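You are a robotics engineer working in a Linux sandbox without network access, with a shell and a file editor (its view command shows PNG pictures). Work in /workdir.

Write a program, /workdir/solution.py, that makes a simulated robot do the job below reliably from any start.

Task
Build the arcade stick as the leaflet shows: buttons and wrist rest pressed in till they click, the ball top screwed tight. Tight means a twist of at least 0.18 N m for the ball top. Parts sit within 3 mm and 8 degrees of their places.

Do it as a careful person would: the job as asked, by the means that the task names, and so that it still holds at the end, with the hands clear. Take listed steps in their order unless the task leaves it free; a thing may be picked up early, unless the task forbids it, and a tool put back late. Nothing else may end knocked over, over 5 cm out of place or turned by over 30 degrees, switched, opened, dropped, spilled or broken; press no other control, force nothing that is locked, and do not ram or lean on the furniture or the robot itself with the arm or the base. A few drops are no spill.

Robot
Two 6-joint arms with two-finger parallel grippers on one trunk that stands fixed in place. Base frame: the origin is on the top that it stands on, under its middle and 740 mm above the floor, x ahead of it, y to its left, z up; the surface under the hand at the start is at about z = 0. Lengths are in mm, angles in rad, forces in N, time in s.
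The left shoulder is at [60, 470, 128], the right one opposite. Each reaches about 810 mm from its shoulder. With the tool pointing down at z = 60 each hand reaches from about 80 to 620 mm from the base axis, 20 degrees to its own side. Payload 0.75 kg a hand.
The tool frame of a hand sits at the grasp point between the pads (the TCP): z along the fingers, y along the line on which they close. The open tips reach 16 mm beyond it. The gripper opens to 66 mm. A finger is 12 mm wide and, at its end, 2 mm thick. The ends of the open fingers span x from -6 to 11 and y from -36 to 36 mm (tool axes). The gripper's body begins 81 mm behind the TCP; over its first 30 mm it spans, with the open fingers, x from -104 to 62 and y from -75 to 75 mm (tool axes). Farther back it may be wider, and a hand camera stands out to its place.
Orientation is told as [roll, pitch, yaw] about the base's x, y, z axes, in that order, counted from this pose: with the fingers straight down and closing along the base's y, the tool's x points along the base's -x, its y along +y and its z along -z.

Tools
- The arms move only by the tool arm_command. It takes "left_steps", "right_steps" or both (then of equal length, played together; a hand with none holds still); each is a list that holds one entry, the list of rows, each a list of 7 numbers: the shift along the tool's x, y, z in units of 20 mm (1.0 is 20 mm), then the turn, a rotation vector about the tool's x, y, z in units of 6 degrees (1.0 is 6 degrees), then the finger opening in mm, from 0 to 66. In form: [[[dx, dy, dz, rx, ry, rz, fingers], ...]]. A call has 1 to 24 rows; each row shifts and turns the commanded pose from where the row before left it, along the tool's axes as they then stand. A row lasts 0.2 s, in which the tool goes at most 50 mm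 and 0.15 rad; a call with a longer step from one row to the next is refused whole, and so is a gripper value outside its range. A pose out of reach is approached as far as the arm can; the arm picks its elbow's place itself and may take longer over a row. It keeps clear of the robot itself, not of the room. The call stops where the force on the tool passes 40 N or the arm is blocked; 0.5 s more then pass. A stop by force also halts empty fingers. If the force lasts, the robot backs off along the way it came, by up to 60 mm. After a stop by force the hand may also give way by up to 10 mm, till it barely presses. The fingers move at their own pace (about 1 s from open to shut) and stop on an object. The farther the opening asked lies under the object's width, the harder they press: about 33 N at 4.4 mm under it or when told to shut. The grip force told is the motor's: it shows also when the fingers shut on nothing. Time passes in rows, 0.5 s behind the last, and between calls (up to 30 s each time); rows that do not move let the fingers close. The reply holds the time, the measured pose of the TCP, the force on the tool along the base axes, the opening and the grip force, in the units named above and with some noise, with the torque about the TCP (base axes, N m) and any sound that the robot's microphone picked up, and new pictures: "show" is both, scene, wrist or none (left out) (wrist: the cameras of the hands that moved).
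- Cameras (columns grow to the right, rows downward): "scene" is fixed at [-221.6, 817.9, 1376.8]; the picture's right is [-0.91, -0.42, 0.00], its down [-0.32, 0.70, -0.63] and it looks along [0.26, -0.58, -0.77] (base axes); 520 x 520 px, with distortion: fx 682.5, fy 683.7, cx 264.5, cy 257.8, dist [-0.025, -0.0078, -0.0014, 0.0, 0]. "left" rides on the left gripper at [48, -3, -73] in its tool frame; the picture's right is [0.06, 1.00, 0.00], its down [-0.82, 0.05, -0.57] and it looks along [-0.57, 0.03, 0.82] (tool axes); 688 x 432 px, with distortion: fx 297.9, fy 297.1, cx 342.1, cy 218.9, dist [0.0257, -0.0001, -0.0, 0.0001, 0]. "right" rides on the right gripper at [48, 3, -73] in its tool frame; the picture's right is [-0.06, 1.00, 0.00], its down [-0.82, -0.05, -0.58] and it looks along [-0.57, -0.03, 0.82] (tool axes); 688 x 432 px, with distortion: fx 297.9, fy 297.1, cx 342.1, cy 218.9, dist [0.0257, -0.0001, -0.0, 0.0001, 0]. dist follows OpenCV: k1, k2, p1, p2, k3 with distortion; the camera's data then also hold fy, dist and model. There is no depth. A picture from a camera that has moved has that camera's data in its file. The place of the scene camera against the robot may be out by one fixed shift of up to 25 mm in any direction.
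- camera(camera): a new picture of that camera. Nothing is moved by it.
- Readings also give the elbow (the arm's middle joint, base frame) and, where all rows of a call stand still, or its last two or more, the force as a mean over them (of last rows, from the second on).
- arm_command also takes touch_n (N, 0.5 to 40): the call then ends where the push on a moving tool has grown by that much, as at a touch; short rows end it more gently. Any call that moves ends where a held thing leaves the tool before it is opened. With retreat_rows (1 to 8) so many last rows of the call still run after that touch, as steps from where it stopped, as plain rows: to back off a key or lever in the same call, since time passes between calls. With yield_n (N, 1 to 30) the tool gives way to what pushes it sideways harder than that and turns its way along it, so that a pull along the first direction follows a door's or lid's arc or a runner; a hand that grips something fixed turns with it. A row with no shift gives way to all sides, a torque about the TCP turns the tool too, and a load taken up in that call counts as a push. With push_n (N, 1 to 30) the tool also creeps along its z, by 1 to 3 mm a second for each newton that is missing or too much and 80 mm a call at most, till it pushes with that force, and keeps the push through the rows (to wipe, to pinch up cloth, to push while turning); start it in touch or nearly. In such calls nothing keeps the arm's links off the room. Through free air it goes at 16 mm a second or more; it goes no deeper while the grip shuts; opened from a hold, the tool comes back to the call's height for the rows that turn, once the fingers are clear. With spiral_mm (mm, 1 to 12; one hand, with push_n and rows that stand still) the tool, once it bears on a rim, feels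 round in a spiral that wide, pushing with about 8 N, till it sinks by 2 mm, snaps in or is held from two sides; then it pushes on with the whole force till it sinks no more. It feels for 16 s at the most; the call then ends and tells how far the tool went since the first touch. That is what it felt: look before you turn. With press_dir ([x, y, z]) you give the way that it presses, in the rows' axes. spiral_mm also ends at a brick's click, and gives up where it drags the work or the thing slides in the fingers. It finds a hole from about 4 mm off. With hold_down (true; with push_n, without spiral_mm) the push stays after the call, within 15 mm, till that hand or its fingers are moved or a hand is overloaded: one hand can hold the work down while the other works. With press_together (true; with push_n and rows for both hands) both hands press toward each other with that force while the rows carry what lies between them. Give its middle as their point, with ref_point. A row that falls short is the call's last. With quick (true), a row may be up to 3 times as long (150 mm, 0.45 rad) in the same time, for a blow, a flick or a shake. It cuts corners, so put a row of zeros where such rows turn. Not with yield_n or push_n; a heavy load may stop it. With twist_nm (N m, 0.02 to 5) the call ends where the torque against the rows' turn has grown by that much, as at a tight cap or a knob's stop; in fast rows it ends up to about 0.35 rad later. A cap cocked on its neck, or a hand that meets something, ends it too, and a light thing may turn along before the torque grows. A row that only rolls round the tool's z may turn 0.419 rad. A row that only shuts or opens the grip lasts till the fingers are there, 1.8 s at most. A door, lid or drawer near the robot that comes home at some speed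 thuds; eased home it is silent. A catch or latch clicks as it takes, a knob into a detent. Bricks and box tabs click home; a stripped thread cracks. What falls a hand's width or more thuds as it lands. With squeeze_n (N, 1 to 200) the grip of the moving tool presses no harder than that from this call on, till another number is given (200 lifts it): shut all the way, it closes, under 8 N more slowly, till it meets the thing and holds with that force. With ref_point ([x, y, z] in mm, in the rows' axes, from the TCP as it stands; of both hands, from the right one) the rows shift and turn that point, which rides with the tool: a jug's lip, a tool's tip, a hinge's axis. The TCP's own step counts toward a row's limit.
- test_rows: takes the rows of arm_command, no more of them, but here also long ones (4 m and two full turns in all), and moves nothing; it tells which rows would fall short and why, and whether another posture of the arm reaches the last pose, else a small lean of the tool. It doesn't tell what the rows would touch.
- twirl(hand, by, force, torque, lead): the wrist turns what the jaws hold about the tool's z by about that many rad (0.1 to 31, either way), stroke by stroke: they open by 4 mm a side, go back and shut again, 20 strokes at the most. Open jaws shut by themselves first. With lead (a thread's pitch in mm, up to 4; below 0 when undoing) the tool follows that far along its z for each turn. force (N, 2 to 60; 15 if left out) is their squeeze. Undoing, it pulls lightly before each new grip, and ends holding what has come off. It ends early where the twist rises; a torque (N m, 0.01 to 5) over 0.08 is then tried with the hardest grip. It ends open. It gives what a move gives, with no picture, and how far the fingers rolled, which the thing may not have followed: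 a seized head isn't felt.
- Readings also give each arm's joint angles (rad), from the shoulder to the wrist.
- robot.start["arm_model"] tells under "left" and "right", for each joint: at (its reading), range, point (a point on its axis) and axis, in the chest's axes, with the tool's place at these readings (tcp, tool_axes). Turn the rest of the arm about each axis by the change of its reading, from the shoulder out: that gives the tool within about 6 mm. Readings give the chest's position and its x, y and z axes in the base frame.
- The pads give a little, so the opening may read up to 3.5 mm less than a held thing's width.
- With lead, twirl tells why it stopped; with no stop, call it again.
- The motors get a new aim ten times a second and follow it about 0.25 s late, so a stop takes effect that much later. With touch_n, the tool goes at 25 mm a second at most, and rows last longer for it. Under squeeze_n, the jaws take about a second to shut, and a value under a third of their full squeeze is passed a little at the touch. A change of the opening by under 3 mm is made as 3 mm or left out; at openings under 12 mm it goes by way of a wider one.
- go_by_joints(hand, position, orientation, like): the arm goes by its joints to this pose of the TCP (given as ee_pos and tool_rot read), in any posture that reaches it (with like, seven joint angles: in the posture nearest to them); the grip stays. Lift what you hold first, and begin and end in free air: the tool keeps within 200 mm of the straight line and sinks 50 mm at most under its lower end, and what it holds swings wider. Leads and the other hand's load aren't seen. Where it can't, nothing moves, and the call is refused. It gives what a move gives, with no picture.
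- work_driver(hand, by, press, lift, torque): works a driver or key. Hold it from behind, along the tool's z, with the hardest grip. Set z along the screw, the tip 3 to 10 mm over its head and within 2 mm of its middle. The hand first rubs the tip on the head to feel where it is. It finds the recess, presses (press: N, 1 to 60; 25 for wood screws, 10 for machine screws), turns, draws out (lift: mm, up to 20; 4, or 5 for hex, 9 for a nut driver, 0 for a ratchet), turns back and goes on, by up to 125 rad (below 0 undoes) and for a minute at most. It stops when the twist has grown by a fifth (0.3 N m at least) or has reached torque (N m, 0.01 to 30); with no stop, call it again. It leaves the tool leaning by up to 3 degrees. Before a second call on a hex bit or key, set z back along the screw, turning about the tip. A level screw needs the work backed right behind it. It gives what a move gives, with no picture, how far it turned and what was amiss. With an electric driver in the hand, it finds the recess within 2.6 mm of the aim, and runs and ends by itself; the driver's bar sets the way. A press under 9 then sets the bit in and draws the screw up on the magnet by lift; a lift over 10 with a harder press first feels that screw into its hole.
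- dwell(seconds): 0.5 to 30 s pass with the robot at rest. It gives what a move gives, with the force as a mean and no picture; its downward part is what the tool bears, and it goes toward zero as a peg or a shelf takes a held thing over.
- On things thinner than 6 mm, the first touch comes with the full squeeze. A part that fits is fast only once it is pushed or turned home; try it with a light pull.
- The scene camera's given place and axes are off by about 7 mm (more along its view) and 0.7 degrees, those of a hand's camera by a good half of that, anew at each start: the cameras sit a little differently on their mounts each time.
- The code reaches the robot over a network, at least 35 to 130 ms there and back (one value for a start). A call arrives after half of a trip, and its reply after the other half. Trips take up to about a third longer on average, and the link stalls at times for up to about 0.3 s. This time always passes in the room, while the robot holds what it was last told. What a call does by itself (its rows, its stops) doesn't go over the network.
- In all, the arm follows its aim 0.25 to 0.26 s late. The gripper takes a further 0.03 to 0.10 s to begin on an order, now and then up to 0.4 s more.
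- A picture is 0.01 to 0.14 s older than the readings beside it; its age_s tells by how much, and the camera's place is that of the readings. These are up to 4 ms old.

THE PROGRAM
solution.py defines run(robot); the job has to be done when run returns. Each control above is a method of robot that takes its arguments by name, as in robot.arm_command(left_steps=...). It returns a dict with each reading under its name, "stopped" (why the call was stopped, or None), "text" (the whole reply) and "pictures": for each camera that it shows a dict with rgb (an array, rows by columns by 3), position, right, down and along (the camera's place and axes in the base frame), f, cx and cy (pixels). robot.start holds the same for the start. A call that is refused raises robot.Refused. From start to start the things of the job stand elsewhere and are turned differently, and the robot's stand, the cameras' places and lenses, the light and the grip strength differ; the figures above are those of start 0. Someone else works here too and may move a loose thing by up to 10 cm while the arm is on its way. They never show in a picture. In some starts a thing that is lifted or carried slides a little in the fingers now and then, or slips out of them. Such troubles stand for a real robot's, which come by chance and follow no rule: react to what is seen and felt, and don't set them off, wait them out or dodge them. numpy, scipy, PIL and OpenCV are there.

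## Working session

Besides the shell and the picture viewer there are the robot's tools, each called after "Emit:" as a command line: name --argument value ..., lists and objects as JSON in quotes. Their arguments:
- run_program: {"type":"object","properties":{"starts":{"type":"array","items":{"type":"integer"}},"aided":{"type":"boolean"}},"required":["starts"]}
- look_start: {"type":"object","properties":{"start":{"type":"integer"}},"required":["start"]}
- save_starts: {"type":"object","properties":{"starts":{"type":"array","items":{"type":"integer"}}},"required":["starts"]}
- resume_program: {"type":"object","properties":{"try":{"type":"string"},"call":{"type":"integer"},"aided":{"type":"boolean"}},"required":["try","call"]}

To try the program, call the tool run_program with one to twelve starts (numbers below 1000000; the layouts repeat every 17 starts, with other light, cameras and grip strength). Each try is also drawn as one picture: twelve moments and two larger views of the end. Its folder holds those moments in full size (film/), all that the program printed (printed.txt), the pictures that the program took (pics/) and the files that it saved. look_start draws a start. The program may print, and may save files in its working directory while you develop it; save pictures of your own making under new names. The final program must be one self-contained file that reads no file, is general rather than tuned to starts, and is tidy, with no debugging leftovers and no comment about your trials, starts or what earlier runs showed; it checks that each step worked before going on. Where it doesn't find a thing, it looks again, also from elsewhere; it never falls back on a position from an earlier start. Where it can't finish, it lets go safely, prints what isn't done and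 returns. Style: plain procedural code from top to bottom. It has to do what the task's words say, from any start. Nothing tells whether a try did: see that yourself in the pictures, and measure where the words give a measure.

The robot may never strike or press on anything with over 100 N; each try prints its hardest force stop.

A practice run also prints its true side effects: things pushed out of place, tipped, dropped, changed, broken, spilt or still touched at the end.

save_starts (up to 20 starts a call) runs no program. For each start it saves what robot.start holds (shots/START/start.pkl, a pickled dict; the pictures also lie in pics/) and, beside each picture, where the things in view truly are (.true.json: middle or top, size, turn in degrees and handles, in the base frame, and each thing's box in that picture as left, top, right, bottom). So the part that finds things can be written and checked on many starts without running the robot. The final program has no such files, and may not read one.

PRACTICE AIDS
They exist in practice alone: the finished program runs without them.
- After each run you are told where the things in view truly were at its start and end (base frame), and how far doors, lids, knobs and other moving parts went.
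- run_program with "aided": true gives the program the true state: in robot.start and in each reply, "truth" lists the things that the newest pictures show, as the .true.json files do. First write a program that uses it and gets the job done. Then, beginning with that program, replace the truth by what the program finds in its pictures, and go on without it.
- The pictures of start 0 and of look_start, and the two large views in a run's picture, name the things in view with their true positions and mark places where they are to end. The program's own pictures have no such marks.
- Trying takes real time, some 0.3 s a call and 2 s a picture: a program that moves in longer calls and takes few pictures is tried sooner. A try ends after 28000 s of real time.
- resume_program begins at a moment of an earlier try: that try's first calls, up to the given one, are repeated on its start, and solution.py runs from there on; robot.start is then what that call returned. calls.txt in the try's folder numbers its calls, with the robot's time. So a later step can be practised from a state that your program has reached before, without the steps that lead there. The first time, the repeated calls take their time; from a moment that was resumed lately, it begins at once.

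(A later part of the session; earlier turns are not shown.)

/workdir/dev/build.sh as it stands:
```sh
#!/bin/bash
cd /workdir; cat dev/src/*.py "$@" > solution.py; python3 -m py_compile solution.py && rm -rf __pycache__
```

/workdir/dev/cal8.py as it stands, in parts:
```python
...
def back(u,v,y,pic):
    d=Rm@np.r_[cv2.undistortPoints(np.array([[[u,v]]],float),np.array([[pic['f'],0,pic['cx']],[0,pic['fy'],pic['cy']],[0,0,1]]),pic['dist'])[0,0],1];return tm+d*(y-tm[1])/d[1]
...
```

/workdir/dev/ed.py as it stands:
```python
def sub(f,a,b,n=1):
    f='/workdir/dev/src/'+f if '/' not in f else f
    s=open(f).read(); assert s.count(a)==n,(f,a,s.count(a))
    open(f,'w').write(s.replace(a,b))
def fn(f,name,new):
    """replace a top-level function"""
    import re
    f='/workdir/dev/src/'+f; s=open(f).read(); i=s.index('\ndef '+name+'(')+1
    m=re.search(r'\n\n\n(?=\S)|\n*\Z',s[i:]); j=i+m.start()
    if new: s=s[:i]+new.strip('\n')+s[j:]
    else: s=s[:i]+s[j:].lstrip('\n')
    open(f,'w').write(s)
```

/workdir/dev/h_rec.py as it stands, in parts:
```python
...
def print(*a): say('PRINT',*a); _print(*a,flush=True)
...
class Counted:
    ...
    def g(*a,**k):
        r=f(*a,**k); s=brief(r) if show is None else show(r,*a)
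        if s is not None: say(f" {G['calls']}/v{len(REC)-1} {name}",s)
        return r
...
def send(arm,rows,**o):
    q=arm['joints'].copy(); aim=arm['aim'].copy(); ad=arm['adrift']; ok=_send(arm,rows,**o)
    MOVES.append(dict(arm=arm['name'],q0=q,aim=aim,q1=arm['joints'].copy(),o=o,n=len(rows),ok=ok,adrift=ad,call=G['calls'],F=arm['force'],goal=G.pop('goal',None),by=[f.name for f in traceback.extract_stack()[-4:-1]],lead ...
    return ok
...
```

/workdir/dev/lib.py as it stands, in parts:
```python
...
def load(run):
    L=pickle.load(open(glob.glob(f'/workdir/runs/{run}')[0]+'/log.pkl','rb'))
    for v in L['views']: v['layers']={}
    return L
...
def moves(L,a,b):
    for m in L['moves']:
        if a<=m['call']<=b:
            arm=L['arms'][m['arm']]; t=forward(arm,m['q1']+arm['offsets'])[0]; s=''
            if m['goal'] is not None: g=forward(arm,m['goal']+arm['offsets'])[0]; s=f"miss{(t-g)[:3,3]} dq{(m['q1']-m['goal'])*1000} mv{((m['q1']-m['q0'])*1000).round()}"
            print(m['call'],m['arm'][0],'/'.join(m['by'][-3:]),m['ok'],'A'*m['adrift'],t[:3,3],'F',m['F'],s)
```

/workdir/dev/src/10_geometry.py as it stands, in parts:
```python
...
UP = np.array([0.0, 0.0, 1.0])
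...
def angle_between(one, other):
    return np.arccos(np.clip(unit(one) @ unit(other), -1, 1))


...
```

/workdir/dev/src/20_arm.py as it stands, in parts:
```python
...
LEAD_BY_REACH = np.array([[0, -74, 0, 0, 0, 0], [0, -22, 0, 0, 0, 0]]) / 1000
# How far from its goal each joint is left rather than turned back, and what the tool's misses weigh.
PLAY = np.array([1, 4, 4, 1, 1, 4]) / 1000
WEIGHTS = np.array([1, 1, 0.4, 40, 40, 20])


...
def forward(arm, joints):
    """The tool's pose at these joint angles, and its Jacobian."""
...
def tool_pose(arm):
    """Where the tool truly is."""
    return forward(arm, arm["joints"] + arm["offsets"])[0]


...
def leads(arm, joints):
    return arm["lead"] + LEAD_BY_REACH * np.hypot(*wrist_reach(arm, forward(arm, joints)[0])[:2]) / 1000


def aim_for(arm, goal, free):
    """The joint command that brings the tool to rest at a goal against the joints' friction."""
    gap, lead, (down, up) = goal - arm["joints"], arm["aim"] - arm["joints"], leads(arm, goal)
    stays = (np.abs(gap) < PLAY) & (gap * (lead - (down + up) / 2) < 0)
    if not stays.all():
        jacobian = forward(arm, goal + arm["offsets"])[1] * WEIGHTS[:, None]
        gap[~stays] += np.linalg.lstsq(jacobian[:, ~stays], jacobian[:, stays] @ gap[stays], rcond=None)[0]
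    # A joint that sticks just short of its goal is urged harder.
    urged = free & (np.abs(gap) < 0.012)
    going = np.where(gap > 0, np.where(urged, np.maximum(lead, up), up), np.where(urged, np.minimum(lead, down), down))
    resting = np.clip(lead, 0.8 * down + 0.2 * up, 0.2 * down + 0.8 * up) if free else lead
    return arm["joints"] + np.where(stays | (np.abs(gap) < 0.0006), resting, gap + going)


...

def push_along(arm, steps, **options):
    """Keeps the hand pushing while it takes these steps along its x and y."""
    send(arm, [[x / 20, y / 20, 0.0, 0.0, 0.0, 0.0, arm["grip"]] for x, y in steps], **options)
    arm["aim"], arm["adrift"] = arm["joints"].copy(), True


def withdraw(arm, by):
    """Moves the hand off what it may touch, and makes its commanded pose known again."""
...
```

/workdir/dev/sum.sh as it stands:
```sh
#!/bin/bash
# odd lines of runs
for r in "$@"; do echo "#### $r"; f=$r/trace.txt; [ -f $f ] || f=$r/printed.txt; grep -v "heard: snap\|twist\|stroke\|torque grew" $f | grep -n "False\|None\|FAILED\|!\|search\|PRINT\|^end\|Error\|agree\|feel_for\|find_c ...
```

Emit:
resume_program --try "036_start127" --call 387 --aided true

```text
start 127: the program ran to its end; ended at 1153 s after 266 calls; force stops 0; side effects: none; picture: runs/039_start127/film.png
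truly, at the start (base frame, mm): arcade stick case middle [283.0, -155.0, 44.0], turned 5.0 degrees; lever sleeve middle [431.0, -198.0, 6.0], turned -84.0 degrees; dust disc middle [308.0, -327.0, 28.0], turned -81.0 degrees; arcade button middle [103.0, -26.0, 12.0], turned -15.0 degrees; arcade button middle [565.0, 109.0, 12.0], turned -149.0 degrees; arcade button middle [207.0, 48.0, 12.0], turned -103.0 degrees; arcade button middle [140.0, 42.0, 12.0], turned -113.0 degrees; arcade button middle [118.0, 154.0, 12.0], turned -46.0 degrees; arcade button middle [290.0, 47.0, 12.0], turned -84.0 degrees; menu button middle [330.0, 106.0, 12.0], turned -51.0 degrees; menu button middle [446.0, 35.0, 12.0], turned 71.0 degrees; wrist rest middle [457.0, -150.0, 8.0], turned -87.0 degrees; ball top middle [385.0, -401.0, 16.0], turned 93.0 degrees; twin-fan graphics card middle [446.0, 318.0, 62.0], turned -90.0 degrees; memory bar middle [285.0, 405.0, 31.0], turned -90.0 degrees; peg holder middle [308.0, -327.0, 17.0], turned -81.0 degrees
truly, at the end (base frame, mm): arcade stick case middle [283.0, -156.0, 44.0], turned 5.0 degrees; lever sleeve middle [205.0, -155.0, 63.0], turned 92.0 degrees; dust disc middle [205.0, -155.0, 51.0], turned -66.0 degrees; arcade button middle [302.0, -138.0, 46.0], turned 80.0 degrees; arcade button middle [370.0, -156.0, 46.0], turned -100.0 degrees; arcade button middle [371.0, -118.0, 46.0], turned 35.0 degrees; arcade button middle [299.0, -176.0, 46.0], turned -63.0 degrees; arcade button middle [333.0, -159.0, 46.0], turned 26.0 degrees; arcade button middle [335.0, -121.0, 46.0], turned 51.0 degrees; menu button middle [233.0, -93.0, 46.0], turned -67.0 degrees; menu button middle [270.0, -90.0, 46.0], turned 77.0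 degrees; wrist rest middle [289.0, -221.0, 54.0], turned 5.0 degrees; ball top middle [205.0, -154.0, 93.0], turned -146.0 degrees; memory bar middle [285.0, 405.0, 31.0], turned -90.0 degrees; memory bar middle [285.0, 365.0, 31.0], turned -90.0 degrees; thumb nut middle [277.0, 318.0, 29.0], turned -90.0 degrees
```

```bash
cd /workdir; grep -v "twist\|stroke" runs/039_start127/trace.txt | cut -c1-200
```

```text
== 9 sleeve call 387 t0 None
 407/v8 follow_case True
 407/v8 search [ 436.8 -206.7    6.4]z[0.99, 0.15, 0.0]
 407/v8 plan_grasp right [   0.  -17. -171.] 33.00
 410/v9 look_closely [ 439.3 -205.5    6.2]z[1.0, 0.02, 0.0]
 416/v9 pick True w12.0 [-3.3  0.  13.3]z[0.95, 0.0, -0.3]
 417/v10 measure_hold None
 417/v10 plan_grasp right [ -0. -26.  -0.] 33.00
 417/v10 plan_grasp right [  0. -34.  30.] 33.00
 417/v10 plan_setting [ 419.9 -435.5   18.5]z[0.26, 0.15, -0.95]
 423/v10 lower True [-1.1  0.6 -0.9  0.   0.4  0.2] F[-0.6 -0.8  1.2]
 426/v10 plan_grasp right [  0. -34.  30.] 33.00
 428/v11 look_closely [ 424.6 -426.4    6.2]z[-0.86, -0.5, 0.01]
 433/v11 pick True w11.8 [-0.   0.  14.5]z[0.82, 0.01, -0.57]
 434/v12 measure_hold [-0.4 -0.1 14.6]z[0.82, 0.01, -0.57]
 434/v12 plan_setting [ 410.5 -436.7   25.7]z[-0.59, 0.34, -0.73]
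 440/v12 lower True [-1.1  0.  -0.5  0.  -0.1  0.3] F[ 1.8 -0.8  5.2]
 443/v12 plan_grasp right [ 0.  0. 15.] 32.98
 447/v13 look_closely [ 404.4 -433.8   12.9]z[0.0, -0.0, 1.0]
 453/v13 pick True w12.0 [ 2.   0.  15.8]z[0.0, 0.01, -1.0]
 455/v14 measure_hold [ 2.3 -0.1 15.9]z[0.01, 0.01, -1.0]
 455/v14 see_case [-0.1  0.2  0.3] [ 0.1  0.2 -0.1]
 478/v14 lower True [-0.3 -0.   3.2  0.  -0.1 -0.3] F[1.3 1.5 1.9]
 480/v14 install True
 482/v15 see_case [ 0.  -0.1  0.1] [ 0.1  0.2 -0.1]
 482/v15 is_seated True
 482/v15 make_fast True
== 10 dust disc call 482 t869 [ 310.6 -331.9   28.5]z[0.0, 0.0, 1.0]
 482/v15 plan_grasp right [ 0.  0. 30.] 58.00
 484/v16 look_closely [ 311.  -331.4   28.3]z[0.0, 0.0, 1.0]
 489/v16 pick True w33.9 [ 2.8  0.  10.3]z[-0.0, 0.0, -1.0]
 493/v17 measure_hold [ 3.3 -0.1 10.4]z[-0.0, 0.0, -1.0]
 493/v17 see_case [0.1 0.  0.3] [ 0.1  0.3 -0.1]
 511/v17 lower True [-0.1 -0.1  8.9 -0.1  0.1  0.1] F[0.1 1.2 2.2]
 513/v17 install True
 515/v18 see_case [0.  0.1 0.2] [ 0.   0.3 -0.1]
 515/v18 is_seated True
 515/v18 make_fast True
== 11 ball top call 515 t909 None
 535/v27 follow_case True
 535/v27 search [ 382.8 -398.    14.8]z[0.0, 0.0, 1.0]
 535/v27 plan_grasp right [ 0.  0. 75.] 54.82
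 537/v28 find_hole 0.00 None
 537/v28 look_closely [ 383.3 -397.4   15.1]z[0.0, 0.0, 1.0]
 544/v28 pick True w32.9 [-1.   0.   7.1]z[-0.0, 0.0, -1.0]
 547/v29 measure_hold [-0.7 -0.1  6.4]z[-0.0, 0.0, -1.0]
 547/v29 find_hole 0.00 None
 549/v30 find_hole 1.4571314 [ 0.4  0.7 -0.6]
 551/v31 find_hole 1.5543859 [ 0.4  0.7 -0.6]
 554/v32 find_hole 1.6312313 [ 0.4  0.7 -0.6]
 555/v32 inspect_ball True [-0.7 -0.1  6.4]z[0.0, -0.01, -1.0]
 557/v33 measure_hold [-0.6 -0.2  6.2]z[0.0, -0.01, -1.0]
 557/v33 see_case [-0.   0.3  0.3] [ 0.   0.2 -0.1]
 570/v33 lower False [-0.2  0.1  5.9 -0.1 -0.   0. ] F[-0.4 -1.9 11.5]
 574/v33 install True
 576/v34 see_case [0.2 0.2 0.4] [ 0.2  0.1 -0. ]
 576/v34 is_seated True
   ! 637 arm_command stopped in row 3 (right hand): the torque grew by the amount asked; the commanded pose is now the measured one
 647/v42 screw_home True
 647/v42 make_fast True
end 653 1153.1 200
```

```bash
cd /workdir; dev/build.sh dev/h_rec.py
```

```text
(no output)
```

Emit:
run_program --starts '[138,139,141,143]' --aided true

```text
start 138: the program ran to its end; ended at 1027 s after 660 calls; force stops 0; side effects: none; picture: runs/040_start138/film.png
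truly, at the start (base frame, mm): arcade stick case middle [324.0, -161.0, 44.0], turned -91.0 degrees; lever sleeve middle [193.0, -248.0, 13.0], turned 47.0 degrees; dust disc middle [324.0, -351.0, 28.0], turned -91.0 degrees; arcade button middle [222.0, 73.0, 12.0], turned -41.0 degrees; arcade button middle [148.0, -303.0, 12.0], turned 96.0 degrees; arcade button middle [81.0, -49.0, 12.0], turned -127.0 degrees; arcade button middle [134.0, -150.0, 12.0], turned -141.0 degrees; arcade button middle [150.0, 45.0, 12.0], turned -86.0 degrees; arcade button middle [458.0, -5.0, 12.0], turned 169.0 degrees; menu button middle [300.0, 119.0, 12.0], turned 104.0 degrees; menu button middle [379.0, 67.0, 12.0], turned -59.0 degrees; wrist rest middle [473.0, -162.0, 8.0], turned -95.0 degrees; ball top middle [439.0, -202.0, 17.0], turned -34.0 degrees; peg holder middle [324.0, -351.0, 17.0], turned -91.0 degrees; leaflet middle [613.0, -222.0, 133.0], turned -89.0 degrees; solid state drive middle [325.0, 232.0, 54.0], turned -90.0 degrees
truly, at the end (base frame, mm): arcade stick case middle [321.0, -161.0, 44.0], turned -90.0 degrees; lever sleeve middle [330.0, -84.0, 63.0], turned 93.0 degrees; dust disc middle [330.0, -85.0, 51.0], turned 25.0 degrees; arcade button middle [337.0, -181.0, 46.0], turned -108.0 degrees; arcade button middle [351.0, -215.0, 46.0], turned 110.0 degrees; arcade button middle [351.0, -252.0, 46.0], turned 22.0 degrees; arcade button middle [299.0, -175.0, 46.0], turned 117.0 degrees; arcade button middle [313.0, -210.0, 46.0], turned 173.0 degrees; arcade button middle [313.0, -247.0, 46.0], turned 170.0 degrees; menu button middle [388.0, -117.0, 46.0], turned -176.0 degrees; menu button middle [388.0, -154.0, 46.0], turned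 12.0 degrees; wrist rest middle [255.0, -161.0, 54.0], turned -90.0 degrees; ball top middle [330.0, -83.0, 93.0], turned -28.0 degrees; memory bar middle [285.0, 405.0, 31.0], turned -90.0 degrees; memory bar middle [285.0, 365.0, 31.0], turned -90.0 degrees; thumb nut middle [277.0, 318.0, 29.0], turned -90.0 degrees
The arcade stick is built.

start 139: the program ran to its end; ended at 822 s after 558 calls; force stops 0; side effects: none; picture: runs/040_start139/film.png
truly, at the start (base frame, mm): arcade stick case middle [310.0, -150.0, 44.0], turned -90.0 degrees; lever sleeve middle [488.0, -171.0, 13.0], turned 124.0 degrees; dust disc middle [312.0, -372.0, 28.0], turned -110.0 degrees; arcade button middle [448.0, 20.0, 12.0], turned -73.0 degrees; arcade button middle [154.0, -133.0, 12.0], turned -10.0 degrees; arcade button middle [160.0, -19.0, 12.0], turned -60.0 degrees; arcade button middle [346.0, 39.0, 12.0], turned -177.0 degrees; arcade button middle [295.0, 115.0, 12.0], turned 42.0 degrees; arcade button middle [377.0, 109.0, 12.0], turned 118.0 degrees; menu button middle [439.0, -54.0, 12.0], turned 1.0 degrees; menu button middle [146.0, 138.0, 12.0], turned -163.0 degrees; wrist rest middle [459.0, -252.0, 8.0], turned -95.0 degrees; ball top middle [433.0, -196.0, 17.0], turned -111.0 degrees; solid state drive middle [325.0, 232.0, 54.0], turned -90.0 degrees; peg holder middle [312.0, -372.0, 17.0], turned -110.0 degrees; solid state drive middle [325.0, 275.0, 54.0], turned -90.0 degrees
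truly, at the end (base frame, mm): arcade stick case middle [310.0, -150.0, 44.0], turned -90.0 degrees; dust disc middle [318.0, -71.0, 51.0], turned -77.0 degrees; arcade button middle [326.0, -170.0, 46.0], turned -89.0 degrees; arcade button middle [302.0, -236.0, 46.0], turned -10.0 degrees; arcade button middle [288.0, -164.0, 46.0], turned -105.0 degrees; arcade button middle [340.0, -241.0, 46.0], turned -163.0 degrees; arcade button middle [302.0, -199.0, 46.0], turned 44.0 degrees; arcade button middle [340.0, -204.0, 46.0], turned 131.0 degrees; menu button middle [376.0, -105.0, 46.0], turned 46.0 degrees; menu button middle [376.0, -142.0, 46.0], turned -113.0 degrees; wrist rest middle [244.0, -150.0, 54.0], turned -90.0 degrees; ball top middle [317.0, -72.0, 93.0], turned 71.0 degrees; thumb nut middle [277.0, 318.0, 29.0], turned -90.0 degrees; solid state drive middle [325.0, 275.0, 54.0], turned -90.0 degrees; thumb nut middle [324.0, 318.0, 29.0], turned -90.0 degrees; peg holder middle [310.0, -373.0, 17.0], turned -110.0 degrees
The arcade stick is built.

start 141: the program ran to its end; ended at 1010 s after 635 calls; force stops 0; side effects: none; picture: runs/040_start141/film.png
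truly, at the start (base frame, mm): arcade stick case middle [208.0, -194.0, 44.0], turned -170.0 degrees; lever sleeve middle [450.0, -146.0, 13.0], turned 126.0 degrees; dust disc middle [291.0, -387.0, 28.0], turned -93.0 degrees; arcade button middle [206.0, 116.0, 12.0], turned -7.0 degrees; arcade button middle [353.0, 62.0, 12.0], turned -24.0 degrees; arcade button middle [395.0, -206.0, 12.0], turned 156.0 degrees; arcade button middle [464.0, 90.0, 12.0], turned -9.0 degrees; arcade button middle [427.0, 173.0, 12.0], turned 15.0 degrees; arcade button middle [242.0, 21.0, 12.0], turned -110.0 degrees; menu button middle [306.0, 131.0, 12.0], turned -117.0 degrees; menu button middle [348.0, -49.0, 12.0], turned -121.0 degrees; wrist rest middle [487.0, -127.0, 8.0], turned -91.0 degrees; ball top middle [337.0, -478.0, 17.0], turned -13.0 degrees; solid state drive middle [325.0, 232.0, 54.0], turned -90.0 degrees; peg holder middle [292.0, -387.0, 17.0], turned -93.0 degrees; solid state drive middle [325.0, 275.0, 54.0], turned -90.0 degrees
truly, at the end (base frame, mm): arcade stick case middle [208.0, -195.0, 44.0], turned -170.0 degrees; lever sleeve middle [285.0, -190.0, 63.0], turned 126.0 degrees; dust disc middle [286.0, -190.0, 51.0], turned -54.0 degrees; arcade button middle [158.0, -196.0, 46.0], turned -50.0 degrees; arcade button middle [121.0, -202.0, 46.0], turned -52.0 degrees; arcade button middle [123.0, -240.0, 46.0], turned 153.0 degrees; arcade button middle [190.0, -176.0, 46.0], turned -7.0 degrees; arcade button middle [191.0, -214.0, 46.0], turned 116.0 degrees; arcade button middle [160.0, -234.0, 46.0], turned -126.0 degrees; menu button middle [263.0, -253.0, 46.0], turned -134.0 degrees; menu button middle [227.0, -260.0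, 46.0], turned -137.0 degrees; wrist rest middle [196.0, -130.0, 54.0], turned -170.0 degrees; ball top middle [286.0, -190.0, 93.0], turned -30.0 degrees; memory bar middle [285.0, 405.0, 31.0], turned -90.0 degrees; memory bar middle [285.0, 365.0, 31.0], turned -90.0 degrees; thumb nut middle [277.0, 318.0, 29.0], turned -90.0 degrees
The arcade stick is built.

start 143: the program ran to its end; ended at 982 s after 621 calls; force stops 0; side effects: none; picture: runs/040_start143/film.png
truly, at the start (base frame, mm): arcade stick case middle [310.0, -150.0, 44.0], turned -90.0 degrees; lever sleeve middle [461.0, -268.0, 29.0], turned -170.0 degrees; dust disc middle [308.0, -358.0, 28.0], turned -106.0 degrees; arcade button middle [103.0, -196.0, 12.0], turned -158.0 degrees; arcade button middle [124.0, -51.0, 12.0], turned 134.0 degrees; arcade button middle [396.0, 16.0, 12.0], turned 174.0 degrees; arcade button middle [187.0, 76.0, 12.0], turned -41.0 degrees; arcade button middle [251.0, 140.0, 12.0], turned -10.0 degrees; arcade button middle [419.0, 111.0, 12.0], turned 120.0 degrees; menu button middle [270.0, 84.0, 12.0], turned -172.0 degrees; menu button middle [348.0, 147.0, 12.0], turned 117.0 degrees; wrist rest middle [459.0, -185.0, 8.0], turned -92.0 degrees; ball top middle [167.0, -137.0, 16.0], turned 26.0 degrees; twin-fan graphics card middle [446.0, 318.0, 62.0], turned -90.0 degrees; memory bar middle [285.0, 405.0, 31.0], turned -90.0 degrees; peg holder middle [308.0, -358.0, 17.0], turned -106.0 degrees
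truly, at the end (base frame, mm): arcade stick case middle [310.0, -150.0, 44.0], turned -90.0 degrees; lever sleeve middle [318.0, -72.0, 63.0], turned 89.0 degrees; dust disc middle [318.0, -73.0, 51.0], turned -75.0 degrees; arcade button middle [326.0, -170.0, 46.0], turned -161.0 degrees; arcade button middle [340.0, -204.0, 46.0], turned -136.0 degrees; arcade button middle [340.0, -241.0, 46.0], turned -169.0 degrees; arcade button middle [288.0, -164.0, 46.0], turned -57.0 degrees; arcade button middle [302.0, -199.0, 46.0], turned 23.0 degrees; arcade button middle [302.0, -236.0, 46.0], turned -105.0 degrees; menu button middle [377.0, -105.0, 46.0], turned -97.0 degrees; menu button middle [377.0, -142.0, 46.0], turned -76.0 degrees; wrist rest middle [244.0, -151.0, 54.0], turned -90.0 degrees; ball top middle [317.0, -72.0, 93.0], turned -166.0 degrees; memory bar middle [285.0, 405.0, 31.0], turned -90.0 degrees; memory bar middle [285.0, 365.0, 31.0], turned -90.0 degrees; peg holder middle [306.0, -360.0, 17.0], turned -106.0 degrees
The arcade stick is built.
```

```bash
cd /workdir; N=22 dev/sum.sh runs/040_*
```

```text
#### runs/040_start138
4: 41/v17 pick False w66.0 None
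10: 65/v19 lower False [ 1.2  2.1 16.1  0.8 -0.3 -0. ] F[-0.5  1.  11.3]
11: 66/v19 feel_for_seat [ 396.1 -110.4   77. ] F[-2.9 -2.6  9.1] w25.4 the right tool went since the first touch: [2.4, 9.8, -0.9]
12: 68/v19 install False
15: 75/v20 lower False [ 0.3  0.7  1.6  0.2 -0.  -0.2] F[ 0.  -0.2  5.2]
29: 116/v25 look_closely None
30: 116/v25 pick False w66.0 None
32: 122/v27 search [322.3  89.6  11.4]z[0.0, 0.0, 1.0]
38: 143/v29 lower False [ 0.3  0.7 14.   0.2 -0.2  0.1] F[-1.3 -1.1  6.2]
39:   ! 144 arm_command stopped in row 2 (right hand): it sank and bears again, or is held from two sides; the commanded pose is now the measured one
40: 144/v29 feel_for_seat [ 391.1 -158.5   68.4] F[-1.6 -2.4  8.3] w25.7 the right tool went since the first touch: [-0.2, 0.0, -7.0] stopped in row 2 (right hand): it sa
124: 385/v50 lower False [-0.2  0.2  2.3 -0.2  0.1  0.1] F[-1.  -1.  10.2]
144: 441/v56 look_closely None
145: 441/v56 pick False w65.3 None
147: 445/v58 search [ 322.2 -354.6   28.7]z[0.0, 0.0, 1.0]
169: 502/v66 install False
177: 514/v68 pick False w65.6 None
184: 528/v70 lower False [ 0.6  1.2  0.9  0.5  0.  -0. ] F[-0.5 -1.1  8.5]
197: 563/v76 lower False [-0.5 -0.2  5.6  0.1 -0.3  0.2] F[-1.5 -3.1  7.8]
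203:PRINT The arcade stick is built.
204:end 660 1027.2 496
#### runs/040_start139
103: 356/v43 lower False [-2.1  0.6  5.5  0.4 -0.2  0.2] F[-2.4 -1.8  9.8]
145: 475/v56 lower False [-0.2 -0.3  6.4 -0.1 -0.   0. ] F[-2.6 -2.4  8.6]
151:PRINT The arcade stick is built.
152:end 558 822.4 393
#### runs/040_start141
128: 417/v49 lower False [ 0.6  0.  24.6  0.  -0.1  0.1] F[-0.1 -0.4  6.6]
129:   ! 418 arm_command stopped in row 2 (right hand): it sank and bears again, or is held from two sides; the commanded pose is now the measured one
130: 418/v49 feel_for_seat [ 286.7 -180.3   78.2] F[-0.9 -0.3  5.5] w11.9 the right tool went since the first touch: [-0.1, -0.1, -24.7] stopped in row 2 (right hand): it
150: 460/v54 pick False w66.0 None
163: 479/v57 pick False w65.6 None
230: 496/v59 lower False [ 0.9 -0.3  2.8 -0.  -0.5  0. ] F[-3.3  0.1 10.7]
250: 545/v67 lower False [-0.5 -0.3  5.4  0.3 -0.2  0.1] F[-4.  -1.4 11.3]
256:PRINT The arcade stick is built.
257:end 635 1010.3 476
#### runs/040_start143
19: 87/v21 lower False [ 0.3  0.2  0.4 -0.1 -0.1 -0.2] F[0.9 0.3 6.6]
119: 381/v47 install False
122: 389/v48 lower False [-0.4 -0.5  0.1 -0.1  0.   0.1] F[-1.8  0.3  8.3]
128: 416/v50 lower False [ 0.5 -0.2  2.3 -0.  -0.3  0.1] F[0.3 2.  8.5]
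170: 536/v63 lower False [-0.2  0.1  5.7  0.1 -0.1 -0.3] F[-0.6 -0.1 10.2]
176:PRINT The arcade stick is built.
177:end 621 982.4 459
```

```bash
cd /workdir; sed -n 1,14p runs/040_start138/trace.txt | cut -c1-200; sed -n 140,200p runs/040_start138/trace.txt | cut -c1-150 | grep -v find_hole; echo; sed -n 110,130p runs/040_start143/trace.txt | cut -c1-170; cat > /tmp/a.py <<'E'
exec(open('dev/lib.py').read())
L=load('040_start138'); moves(L,54,68)
E
python3 /tmp/a.py
```

```text
== 0 white menu button call 39 t66 [302.4 115.3  12.5]z[0.0, 0.0, 1.0]
 39/v16 plan_grasp right [  0. -17.  75.] 46.96
 41/v17 look_closely [303.7 117.3  12.8]z[0.0, 0.0, 1.0]
 41/v17 pick False w66.0 None
 41/v17 plan_grasp right [ -0. -26.  75.] 46.96
 43/v18 look_closely [303.7 117.8  13.2]z[0.0, 0.0, 1.0]
 49/v18 pick True w25.4 [ 6.   0.  15.1]z[-0.44, 0.01, -0.9]
 53/v19 measure_hold [ 6.9  0.  13.7]z[-0.43, 0.01, -0.9]
 53/v19 see_case [-0.2  0.3  0.8] [0.1 0.3 0. ]
 65/v19 lower False [ 1.2  2.1 16.1  0.8 -0.3 -0. ] F[-0.5  1.  11.3]
 66/v19 feel_for_seat [ 396.1 -110.4   77. ] F[-2.9 -2.6  9.1] w25.4 the right tool went since the first touch: [2.4, 9.8, -0.9]
 68/v19 install False
 69/v20 measure_hold [ 6.4 -0.1 12.6]z[-0.39, 0.01, -0.92]
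 69/v20 plan_setting [162.  -71.1  26.6]z[-0.01, 0.39, -0.92]
== 9 sleeve call 402 t602 [ 192.7 -250.3   13.1]z[0.0, 0.0, 1.0]
 402/v51 plan_grasp right [0. 0. 0.] 33.00
 404/v52 look_closely [ 192.5 -250.2   12.9]z[0.0, 0.0, 1.0]
 410/v52 pick True w11.9 [ 2.8  0.  16.3]z[0.0, -0.0, -1.0]
 413/v53 measure_hold [ 3.1 -0.1 16.2]z[-0.01, -0.0, -1.0]
 413/v53 see_case [ 0.2  0.5 -0.1] [0.2 0.2 0.1]
 433/v53 lower True [-0.1 -0.3  2.7 -0.1  0.2 -0. ] F[-1.  -1.6  0.8]
 435/v53 install True
 437/v54 see_case [ 0.3  0.5 -0.1] [0.2 0.3 0.2]
 437/v54 is_seated True
 437/v54 make_fast True
== 10 dust disc call 437 t648 [ 326.2 -357.9   18.3]z[0.0, 0.0, 1.0]
 437/v54 plan_grasp right [ 0.  0. 30.] 58.00
 441/v56 look_closely None
 441/v56 pick False w65.3 None
 445/v58 follow_case False
 445/v58 search [ 322.2 -354.6   28.7]z[0.0, 0.0, 1.0]
 445/v58 plan_grasp right [  0.   0. -60.] 58.00
 447/v59 look_closely [ 322.1 -354.4   28. ]z[0.0, 0.0, 1.0]
 452/v59 pick True w35.8 [ 3.2  0.  10.4]z[0.0, 0.0, -1.0]
 455/v60 measure_hold [ 3.1  0.1 10.6]z[-0.01, 0.0, -1.0]
 455/v60 see_case [0.3 0.3 0.1] [0.1 0.2 0.1]
 477/v60 lower True [-0.5 -1.   5.4 -0.3  0.1  0.2] F[-1.4 -2.9 -0.3]
 479/v60 install True
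 481/v61 see_case [0.3 0.1 0.1] [0.2 0.2 0.1]
 481/v61 is_seated True
 481/v61 make_fast True
== 11 ball top call 481 t706 [ 438.  -207.2   16. ]z[0.0, 0.0, 1.0]
 481/v61 plan_grasp right [   0.    0. -180.] 54.87
 484/v62 look_closely [ 438.3 -206.9   15.9]z[0.0, 0.0, 1.0]
 490/v62 pick True w32.6 [-0.   0.   5.4]z[-0.0, -0.0, -1.0]
 494/v63 measure_hold [-0.  -0.   4.9]z[-0.0, -0.0, -1.0]
 502/v66 inspect_ball True [-0.  -0.   4.9]z[-0.93, -0.05, -0.37]
 502/v66 install False
 503/v67 measure_hold [-0.1  0.1  5.3]z[-0.93, -0.05, -0.37]
 503/v67 plan_grasp right [-0. 26. 24.] 54.85
 503/v67 plan_setting [134.8 -97.9  21.6]z[0.59, 0.34, -0.73]
 507/v67 lower True [ 0.5  0.6  0.5 -0.1 -0.1 -0.2] F[ 0.4 -3.7  3.9]
 510/v67 plan_grasp right [ 0. 26. 24.] 54.86
 514/v68 look_closely [145.5 -88.6  16.1]z[0.69, 0.47, 0.56]
 514/v68 pick False w65.6 None
 514/v68 plan_grasp right [ 0. 17. 34.] 54.86
 516/v69 look_closely [145.6 -88.6  16.6]z[0.69, 0.47, 0.55]
 521/v69 pick True w32.8 [0.3 0.  5.2]z[-0.64, -0.0, -0.77]
 522/v70 measure_hold [0.1 0.1 5. ]z[-0.64, -0.0, -0.77]
 522/v70 plan_setting [136.5 -74.7  20.3]z[0.32, 0.55, -0.77]
 528/v70 lower False [ 0.6  1.2  0.9  0.5  0.  -0. ] F[-0.5 -1.1  8.5]
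 531/v70 plan_grasp right [ 0.  0. 75.] 54.84
 534/v71 look_closely [139.  -72.   16.2]z[0.0, -0.01, 1.0]
 539/v71 pick True w32.8 [0.8 0.  7.3]z[0.0, -0.0, -1.0]
 542/v72 measure_hold [0.7 0.  6.5]z[0.0, -0.0, -1.0]

 344/v43 lower True [ 0.3 -0.5  9.5  0.  -0.  -0.2] F[-0.6 -0.4  0.8]
 346/v43 install True
 348/v44 see_case [-0.2  0.2  0.1] [-0.1 -0.4 -0.1]
 348/v44 is_seated True
   ! 354 arm_command heard: snap
 355/v44 press True
 355/v44 make_fast True
== 8 wrist rest call 355 t535 [ 458.8 -181.5    8. ]z[0.0, 0.0, 1.0]
 355/v44 plan_grasp right [ 0.  0. 90.] 33.00
 357/v45 look_closely [ 461.  -264.1   29.4]z[0.0, 0.0, 1.0]
 362/v45 pick True w12.0 [ 3.4  0.  17.1]z[-0.0, 0.0, -1.0]
 363/v46 measure_hold [ 2.5  0.  20.7]z[-0.04, 0.0, -1.0]
 363/v46 plan_setting [ 499.6 -432.1   34.5]z[0.04, 0.0, -1.0]
 369/v46 lower True [ 0.7  0.2  1.1  0.1 -0.1 -0.1] F[1.1 0.5 0.8]
 372/v46 plan_grasp right [ 0.  0. 88.] 49.00
 376/v47 look_closely [ 458.7 -181.5    8. ]z[0.0, 0.0, 1.0]
 381/v47 pick True w26.8 [ 2.4  0.  10.3]z[0.0, 0.0, -1.0]
 381/v47 install False
 382/v48 measure_hold [ 2.4  0.  10.3]z[0.0, 0.0, -1.0]
 382/v48 plan_setting [ 568.8 -434.1   18.6]z[0.01, 0.0, -1.0]
 389/v48 lower False [-0.4 -0.5  0.1 -0.1  0.   0.1] F[-1.8  0.3  8.3]
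54 r install/insert/move True  [ 392.6 -124.1   88.8] F [-0.7 -0.3  0.6] miss[-0.  -1.8 -1.2] dq[-1.9 -0.4  3.7 -3.3  0.6  1. ] mv[  3.  11.  -0. -18.  -1.  22.]
55 r insert/settle/move True  [ 393.  -122.2   82.8] F [0.6 0.8 1.5] miss[0.4 0.2 0.8] dq[-0.   0.8 -4.9 -2.9  5.9  4.9] mv[  2.  13.   3.   7. -18.  -4.]
56 r insert/settle/move True  [ 392.3 -121.5   82.4] F [0.2 1.  0.9] miss[-0.3  0.9  0.4] dq[ 0.4  1.7 -4.4  3.9  5.5 -8.4] mv[  0.   1.   0.   7.  -0. -13.]
57 r insert/settle/move True  [ 392.3 -121.6   82.2] F [0.5 1.6 0.7] miss[-0.3  0.8  0.2] dq[ 0.9  1.6 -3.4  1.8  3.9 -3.8] mv[ 0. -0.  1. -2. -2.  5.]
58 r insert/settle/move True  [ 392.3 -124.2   80. ] F [0.5 0.9 0.5] miss[-0.3 -1.8 -2. ] dq[-2.1  1.9  1.9 -2.2  4.3  0.7] mv[-3.  0.  5. -4.  0.  5.]
59 r insert/settle/move True  [ 392.2 -122.8   80.4] F [-1.3 -1.3 -0.2] miss[-0.4 -0.5 -1.6] dq[-0.6  2.   2.1  1.8 -0.4  0.4] mv[ 2.  0.  0.  4. -5. -0.]
60 r insert/settle/move True  [ 392.2 -122.6   80.6] F [0.1 0.2 0.7] miss[-0.3 -0.3 -1.4] dq[-2.6  2.   2.2 10.7 -0.8 -0.6] mv[-2.  0.  0.  9. -0. -1.]
61 r insert/settle/move True  [ 392.8 -123.2   80.7] F [-2.  -1.2  0.1] miss[ 0.2 -0.9 -1.3] dq[ -7.    2.3   2.   21.4   1.  -31.9] mv[ -4.   0.  -0.  11.   2. -31.]
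62 r g/lower/move True  [ 392.2 -122.9   76.9] F [-1.3 -1.4 -0.2] miss[-0.3 -0.5 -2.6] dq[-0.2  5.6 -1.3 -1.8  4.   0.2] mv[  7.   7.   0. -21.  -4.  29.]
63 r g/lower/move True  [ 394.5 -121.1   78.4] F [-2.6 -2.6 -0.5] miss[1.9 1.2 0.8] dq[ 1.   4.  -8.9 -8.   2.  14.2] mv[ 1.  1. -5. -5. -8. 12.]
64 r g/lower/move True  [ 394.  -120.2   78.2] F [1.6 1.9 3.9] miss[1.4 2.2 2.5] dq[ -1.6   0.4  -6.7  12.2  -0.9 -10.9] mv[ -3.  -1.   5.  22.  -8. -27.]
65 r g/lower/move True  [ 393.8 -120.2   78. ] F [-0.5  1.  11.3] miss[1.2 2.1 4.2] dq[-1.  -5.1 -3.3 11.9 -4.4 -8.4] mv[ 1. -2.  6.  1. -9.  0.]
66 r g/feel_for_seat/push_along True  [ 396.1 -110.4   77. ] F [-2.9 -2.6  9.1] 
67 r insert/withdraw/move True A [ 397.  -108.5  105.7] F [ 0.3  0.7 -3.1] miss[ 0.9  1.8 -2.5] dq[ 1.2 11.5 -9.7  0.1  3.8 -0.4] mv[  1. -32. -59. -19.  95.  25.]
```

```bash
cd /workdir; cat > /tmp/a.py <<'E'
exec(open('dev/lib.py').read())
R=[]
for r in sorted(glob.glob('runs/0[34]*_*/log.pkl')):
    if int(r[5:8])<31: continue
    L=pickle.load(open(r,'rb')); prev={}
    for m in L['moves']:
        p=prev.get(m['arm']); prev[m['arm']]=m
        if m['goal'] is None or p is None or not m['ok'] or m['adrift'] or m['arm']!='right': continue
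        if not('lower' in m['by'] or 'settle' in m['by']) or m['F'][2]>3.5: continue
        arm=dict(L['arms'][m['arm']],lead=m['lead'],joints=m['q0'],aim=p['aim'])
        goal=m['goal']
        if np.abs(goal-m['q0']).max()>0.04: continue
        gap, lead, (down, up) = goal - arm["joints"], arm["aim"] - arm["joints"], leads(arm, goal)
        stays = (np.abs(gap) < PLAY) & (gap * (lead - (down + up) / 2) < 0)
        adj=np.zeros(6)
        J = forward(arm, goal + arm["offsets"])[1] * WEIGHTS[:, None]
        if not stays.all(): adj[~stays]=np.linalg.lstsq(J[:, ~stays], J[:, stays] @ gap[stays], rcond=None)[0]
        t=forward(arm,m['q1']+arm['offsets'])[0]; g=forward(arm,goal+arm['offsets'])[0]
        R.append((np.abs(adj).max()*1000,np.hypot(*(t-g)[:2,3]),abs((t-g)[2,3]),'lower' in m['by'],np.degrees(angle_between(g[:3,2],-UP))))
R=np.array(R); print(len(R))
for lo in (1,0):
  for a,b in ((0,.01),(.01,2),(2,4),(4,8),(8,16),(16,99)):
    s=R[(R[:,0]>=a)&(R[:,0]<b)&(R[:,3]==lo)]
    if len(s): print('lower' if lo else 'settle',a,b,len(s),'xy',np.percentile(s[:,1],[50,90]).round(2).tolist(),'z',np.percentile(s[:,2],[50,90]).round(2).tolist(),'tilt',s[:,4].mean().round())
E
python3 /tmp/a.py
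```

```text
2720
lower 0 0.01 380 xy [0.49, 1.12] z [0.52, 1.44] tilt 8.0
lower 0.01 2 521 xy [0.49, 1.1] z [0.49, 1.44] tilt 5.0
lower 2 4 86 xy [0.53, 1.16] z [0.6, 1.44] tilt 8.0
lower 4 8 56 xy [0.62, 1.44] z [0.62, 1.53] tilt 6.0
lower 8 16 2 xy [0.84, 0.86] z [0.28, 0.37] tilt 22.0
settle 0 0.01 422 xy [0.86, 1.77] z [0.66, 2.1] tilt 8.0
settle 0.01 2 612 xy [0.7, 1.54] z [0.58, 1.93] tilt 5.0
settle 2 4 300 xy [0.74, 1.45] z [0.75, 1.73] tilt 5.0
settle 4 8 314 xy [0.75, 1.69] z [0.82, 1.92] tilt 7.0
settle 8 16 23 xy [0.76, 1.62] z [1.4, 1.97] tilt 20.0
settle 16 99 4 xy [0.55, 0.8] z [1.22, 1.31] tilt 26.0
```

```bash
cd /workdir; cat > /tmp/e.py <<'E'
exec(open('dev/ed.py').read())
sub('20_arm.py','''        gap[~stays] += np.linalg.lstsq(jacobian[:, ~stays], jacobian[:, stays] @ gap[stays], rcond=None)[0]
''','''        others, miss = jacobian[:, ~stays], jacobian[:, stays] @ gap[stays]
        gap[~stays] += np.linalg.solve(others.T @ others + DAMPING * np.eye(others.shape[1]), others.T @ miss)
''')
sub('20_arm.py','''# How far from its goal each joint is left rather than turned back, and what the tool's misses weigh.
PLAY = np.array([1, 4, 4, 1, 1, 4]) / 1000
WEIGHTS = np.array([1, 1, 0.4, 40, 40, 20])
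''','''# How far from its goal each joint is left rather than turned back. The other joints make up for it,
# weighing the tool's misses against the squares of their own turns.
PLAY = np.array([1, 4, 4, 1, 1, 4]) / 1000
WEIGHTS, DAMPING = np.array([1, 1, 0.4, 40, 40, 20]), 900.0
''')
fn('20_arm.py','push_along','''
def push_along(arm, steps, **options):
    """Keeps the hand pushing straight down while it takes these steps along its x and y."""
    rows = [[x / 20, y / 20, 0.0, 0.0, 0.0, 0.0, arm["grip"]] for x, y in steps]
    send(arm, rows, press_dir=(-tool_pose(arm)[2, :3]).tolist(), **options)
    arm["aim"], arm["adrift"] = arm["joints"].copy(), True
''')
E
python3 /tmp/e.py; dev/build.sh dev/h_rec.py
```

```text
(no output)
```

Emit:
run_program --starts '[147,148,151,144]' --aided true

```text
start 147: the program ran to its end; ended at 861 s after 589 calls; force stops 0; side effects: none; picture: runs/041_start147/film.png
truly, at the start (base frame, mm): arcade stick case middle [310.0, -150.0, 44.0], turned -90.0 degrees; lever sleeve middle [405.0, -417.0, 13.0], turned 168.0 degrees; dust disc middle [300.0, -349.0, 28.0], turned -83.0 degrees; arcade button middle [259.0, 27.0, 12.0], turned 161.0 degrees; arcade button middle [109.0, -68.0, 12.0], turned -134.0 degrees; arcade button middle [345.0, 82.0, 12.0], turned 139.0 degrees; arcade button middle [443.0, 11.0, 12.0], turned -88.0 degrees; arcade button middle [158.0, 117.0, 12.0], turned 112.0 degrees; arcade button middle [142.0, -145.0, 12.0], turned -51.0 degrees; menu button middle [133.0, 57.0, 12.0], turned -52.0 degrees; menu button middle [437.0, 75.0, 12.0], turned 101.0 degrees; wrist rest middle [457.0, -145.0, 8.0], turned 85.0 degrees; ball top middle [134.0, -215.0, 16.0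], turned -26.0 degrees; solid state drive middle [325.0, 232.0, 54.0], turned -90.0 degrees; solid state drive middle [325.0, 275.0, 54.0], turned -90.0 degrees; peg holder middle [300.0, -349.0, 17.0], turned -83.0 degrees
truly, at the end (base frame, mm): arcade stick case middle [308.0, -150.0, 44.0], turned -89.0 degrees; lever sleeve middle [315.0, -73.0, 63.0], turned 167.0 degrees; dust disc middle [315.0, -72.0, 51.0], turned -67.0 degrees; arcade button middle [324.0, -170.0, 46.0], turned 145.0 degrees; arcade button middle [339.0, -204.0, 46.0], turned -133.0 degrees; arcade button middle [340.0, -241.0, 46.0], turned 155.0 degrees; arcade button middle [286.0, -165.0, 46.0], turned -146.0 degrees; arcade button middle [301.0, -200.0, 46.0], turned 96.0 degrees; arcade button middle [301.0, -237.0, 46.0], turned 12.0 degrees; menu button middle [374.0, -104.0, 46.0], turned 34.0 degrees; menu button middle [375.0, -141.0, 46.0], turned 163.0 degrees; wrist rest middle [242.0, -152.0, 54.0], turned 91.0 degrees; ball top middle [315.0, -72.0, 93.0], turned 83.0 degrees; thumb nut middle [277.0, 318.0, 29.0], turned -90.0 degrees; solid state drive middle [325.0, 275.0, 54.0], turned -90.0 degrees; peg holder middle [297.0, -350.0, 17.0], turned -83.0 degrees
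The arcade stick is built.

start 148: the program ran to its end; ended at 1057 s after 708 calls; force stops 0; side effects: none; picture: runs/041_start148/film.png
truly, at the start (base frame, mm): arcade stick case middle [214.0, -134.0, 44.0], turned -110.0 degrees; lever sleeve middle [295.0, -423.0, 13.0], turned 45.0 degrees; dust disc middle [203.0, -365.0, 28.0], turned -92.0 degrees; arcade button middle [138.0, 101.0, 12.0], turned 125.0 degrees; arcade button middle [314.0, 135.0, 12.0], turned -2.0 degrees; arcade button middle [321.0, 73.0, 12.0], turned 63.0 degrees; arcade button middle [249.0, 99.0, 12.0], turned -46.0 degrees; arcade button middle [533.0, 80.0, 12.0], turned -12.0 degrees; arcade button middle [391.0, 141.0, 12.0], turned -168.0 degrees; menu button middle [378.0, 67.0, 12.0], turned 156.0 degrees; menu button middle [439.0, -3.0, 12.0], turned 112.0 degrees; wrist rest middle [432.0, -155.0, 8.0], turned -106.0 degrees; ball top middle [433.0, -305.0, 16.0], turned 174.0 degrees; solid state drive middle [325.0, 232.0, 54.0], turned -90.0 degrees; solid state drive middle [325.0, 275.0, 54.0], turned -90.0 degrees; processor middle [240.0, 255.0, 28.0], turned -90.0 degrees
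truly, at the end (base frame, mm): arcade stick case middle [214.0, -135.0, 44.0], turned -110.0 degrees; lever sleeve middle [248.0, -64.0, 63.0], turned -24.0 degrees; dust disc middle [247.0, -64.0, 51.0], turned -84.0 degrees; arcade button middle [190.0, -178.0, 46.0], turned 145.0 degrees; arcade button middle [178.0, -213.0, 46.0], turned 49.0 degrees; arcade button middle [189.0, -140.0, 46.0], turned 126.0 degrees; arcade button middle [212.0, -231.0, 46.0], turned -63.0 degrees; arcade button middle [222.0, -159.0, 46.0], turned 48.0 degrees; arcade button middle [224.0, -196.0, 46.0], turned -131.0 degrees; menu button middle [292.0, -115.0, 46.0], turned 169.0 degrees; menu button middle [280.0, -150.0, 46.0], turned 157.0 degrees; wrist rest middle [152.0, -112.0, 54.0], turned -110.0 degrees; ball top middle [248.0, -64.0, 93.0], turned -46.0 degrees; memory bar middle [285.0, 405.0, 31.0], turned -90.0 degrees; memory bar middle [285.0, 365.0, 31.0], turned -90.0 degrees; thumb nut middle [277.0, 318.0, 29.0], turned -90.0 degrees
The arcade stick is built.

start 151: the program ran to its end; ended at 1037 s after 691 calls; force stops 0; side effects: none; picture: runs/041_start151/film.png
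truly, at the start (base frame, mm): arcade stick case middle [302.0, -168.0, 44.0], turned -92.0 degrees; lever sleeve middle [180.0, -285.0, 13.0], turned -26.0 degrees; dust disc middle [320.0, -347.0, 28.0], turned -90.0 degrees; arcade button middle [225.0, 29.0, 12.0], turned -170.0 degrees; arcade button middle [304.0, 11.0, 12.0], turned 177.0 degrees; arcade button middle [363.0, 66.0, 12.0], turned 36.0 degrees; arcade button middle [466.0, 166.0, 12.0], turned 62.0 degrees; arcade button middle [101.0, 39.0, 12.0], turned 141.0 degrees; arcade button middle [161.0, 136.0, 12.0], turned 89.0 degrees; menu button middle [135.0, -67.0, 12.0], turned 64.0 degrees; menu button middle [245.0, 104.0, 12.0], turned -174.0 degrees; wrist rest middle [461.0, -95.0, 8.0], turned -103.0 degrees; ball top middle [368.0, -411.0, 16.0], turned -115.0 degrees; peg holder middle [320.0, -347.0, 17.0], turned -90.0 degrees; solid state drive middle [325.0, 232.0, 54.0], turned -90.0 degrees; solid state drive middle [325.0, 275.0, 54.0], turned -90.0 degrees
truly, at the end (base frame, mm): arcade stick case middle [299.0, -168.0, 44.0], turned -90.0 degrees; lever sleeve middle [307.0, -90.0, 63.0], turned -140.0 degrees; dust disc middle [307.0, -89.0, 51.0], turned -150.0 degrees; arcade button middle [315.0, -188.0, 46.0], turned -168.0 degrees; arcade button middle [291.0, -254.0, 46.0], turned -136.0 degrees; arcade button middle [277.0, -182.0, 46.0], turned -7.0 degrees; arcade button middle [329.0, -259.0, 46.0], turned -165.0 degrees; arcade button middle [291.0, -217.0, 46.0], turned 157.0 degrees; arcade button middle [329.0, -222.0, 46.0], turned 87.0 degrees; menu button middle [366.0, -123.0, 46.0], turned 142.0 degrees; menu button middle [366.0, -160.0, 46.0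], turned -128.0 degrees; wrist rest middle [233.0, -168.0, 54.0], turned -90.0 degrees; ball top middle [307.0, -90.0, 93.0], turned 72.0 degrees; memory bar middle [285.0, 405.0, 31.0], turned -90.0 degrees; memory bar middle [285.0, 365.0, 31.0], turned -90.0 degrees; thumb nut middle [277.0, 318.0, 29.0], turned -90.0 degrees
The arcade stick is built.

start 144: the program ran to its end; ended at 1171 s after 741 calls; force stops 0; side effects: none; picture: runs/041_start144/film.png
truly, at the start (base frame, mm): arcade stick case middle [283.0, -156.0, 44.0], turned 5.0 degrees; lever sleeve middle [431.0, -198.0, 6.0], turned -84.0 degrees; dust disc middle [307.0, -327.0, 28.0], turned -81.0 degrees; arcade button middle [103.0, -26.0, 12.0], turned -15.0 degrees; arcade button middle [565.0, 109.0, 12.0], turned -149.0 degrees; arcade button middle [207.0, 47.0, 12.0], turned -103.0 degrees; arcade button middle [140.0, 42.0, 12.0], turned -113.0 degrees; arcade button middle [118.0, 154.0, 12.0], turned -46.0 degrees; arcade button middle [290.0, 47.0, 12.0], turned -84.0 degrees; menu button middle [330.0, 106.0, 12.0], turned -51.0 degrees; menu button middle [446.0, 35.0, 12.0], turned 71.0 degrees; wrist rest middle [457.0, -150.0, 8.0], turned -87.0 degrees; ball top middle [385.0, -401.0, 16.0], turned 93.0 degrees; memory bar middle [285.0, 405.0, 31.0], turned -90.0 degrees; twin-fan graphics card middle [446.0, 317.0, 62.0], turned -90.0 degrees; memory bar middle [285.0, 365.0, 31.0], turned -90.0 degrees
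truly, at the end (base frame, mm): arcade stick case middle [282.0, -158.0, 44.0], turned 6.0 degrees; lever sleeve middle [204.0, -158.0, 63.0], turned -2.0 degrees; dust disc middle [204.0, -159.0, 51.0], turned 81.0 degrees; arcade button middle [300.0, -140.0, 46.0], turned 142.0 degrees; arcade button middle [369.0, -157.0, 46.0], turned -28.0 degrees; arcade button middle [370.0, -119.0, 46.0], turned 36.0 degrees; arcade button middle [298.0, -178.0, 46.0], turned -143.0 degrees; arcade button middle [332.0, -161.0, 46.0], turned 30.0 degrees; arcade button middle [333.0, -122.0, 46.0], turned 50.0 degrees; menu button middle [231.0, -95.0, 46.0], turned -125.0 degrees; menu button middle [268.0, -92.0, 46.0], turned -16.0 degrees; wrist rest middle [289.0, -223.0, 54.0], turned 6.0 degrees; ball top middle [204.0, -157.0, 93.0], turned -130.0 degrees; memory bar middle [285.0, 365.0, 31.0], turned -90.0 degrees; thumb nut middle [277.0, 318.0, 29.0], turned -90.0 degrees; thumb nut middle [230.0, 318.0, 29.0], turned -90.0 degrees
The dust disc slipped out of the fingers.
The arcade stick is built.
```

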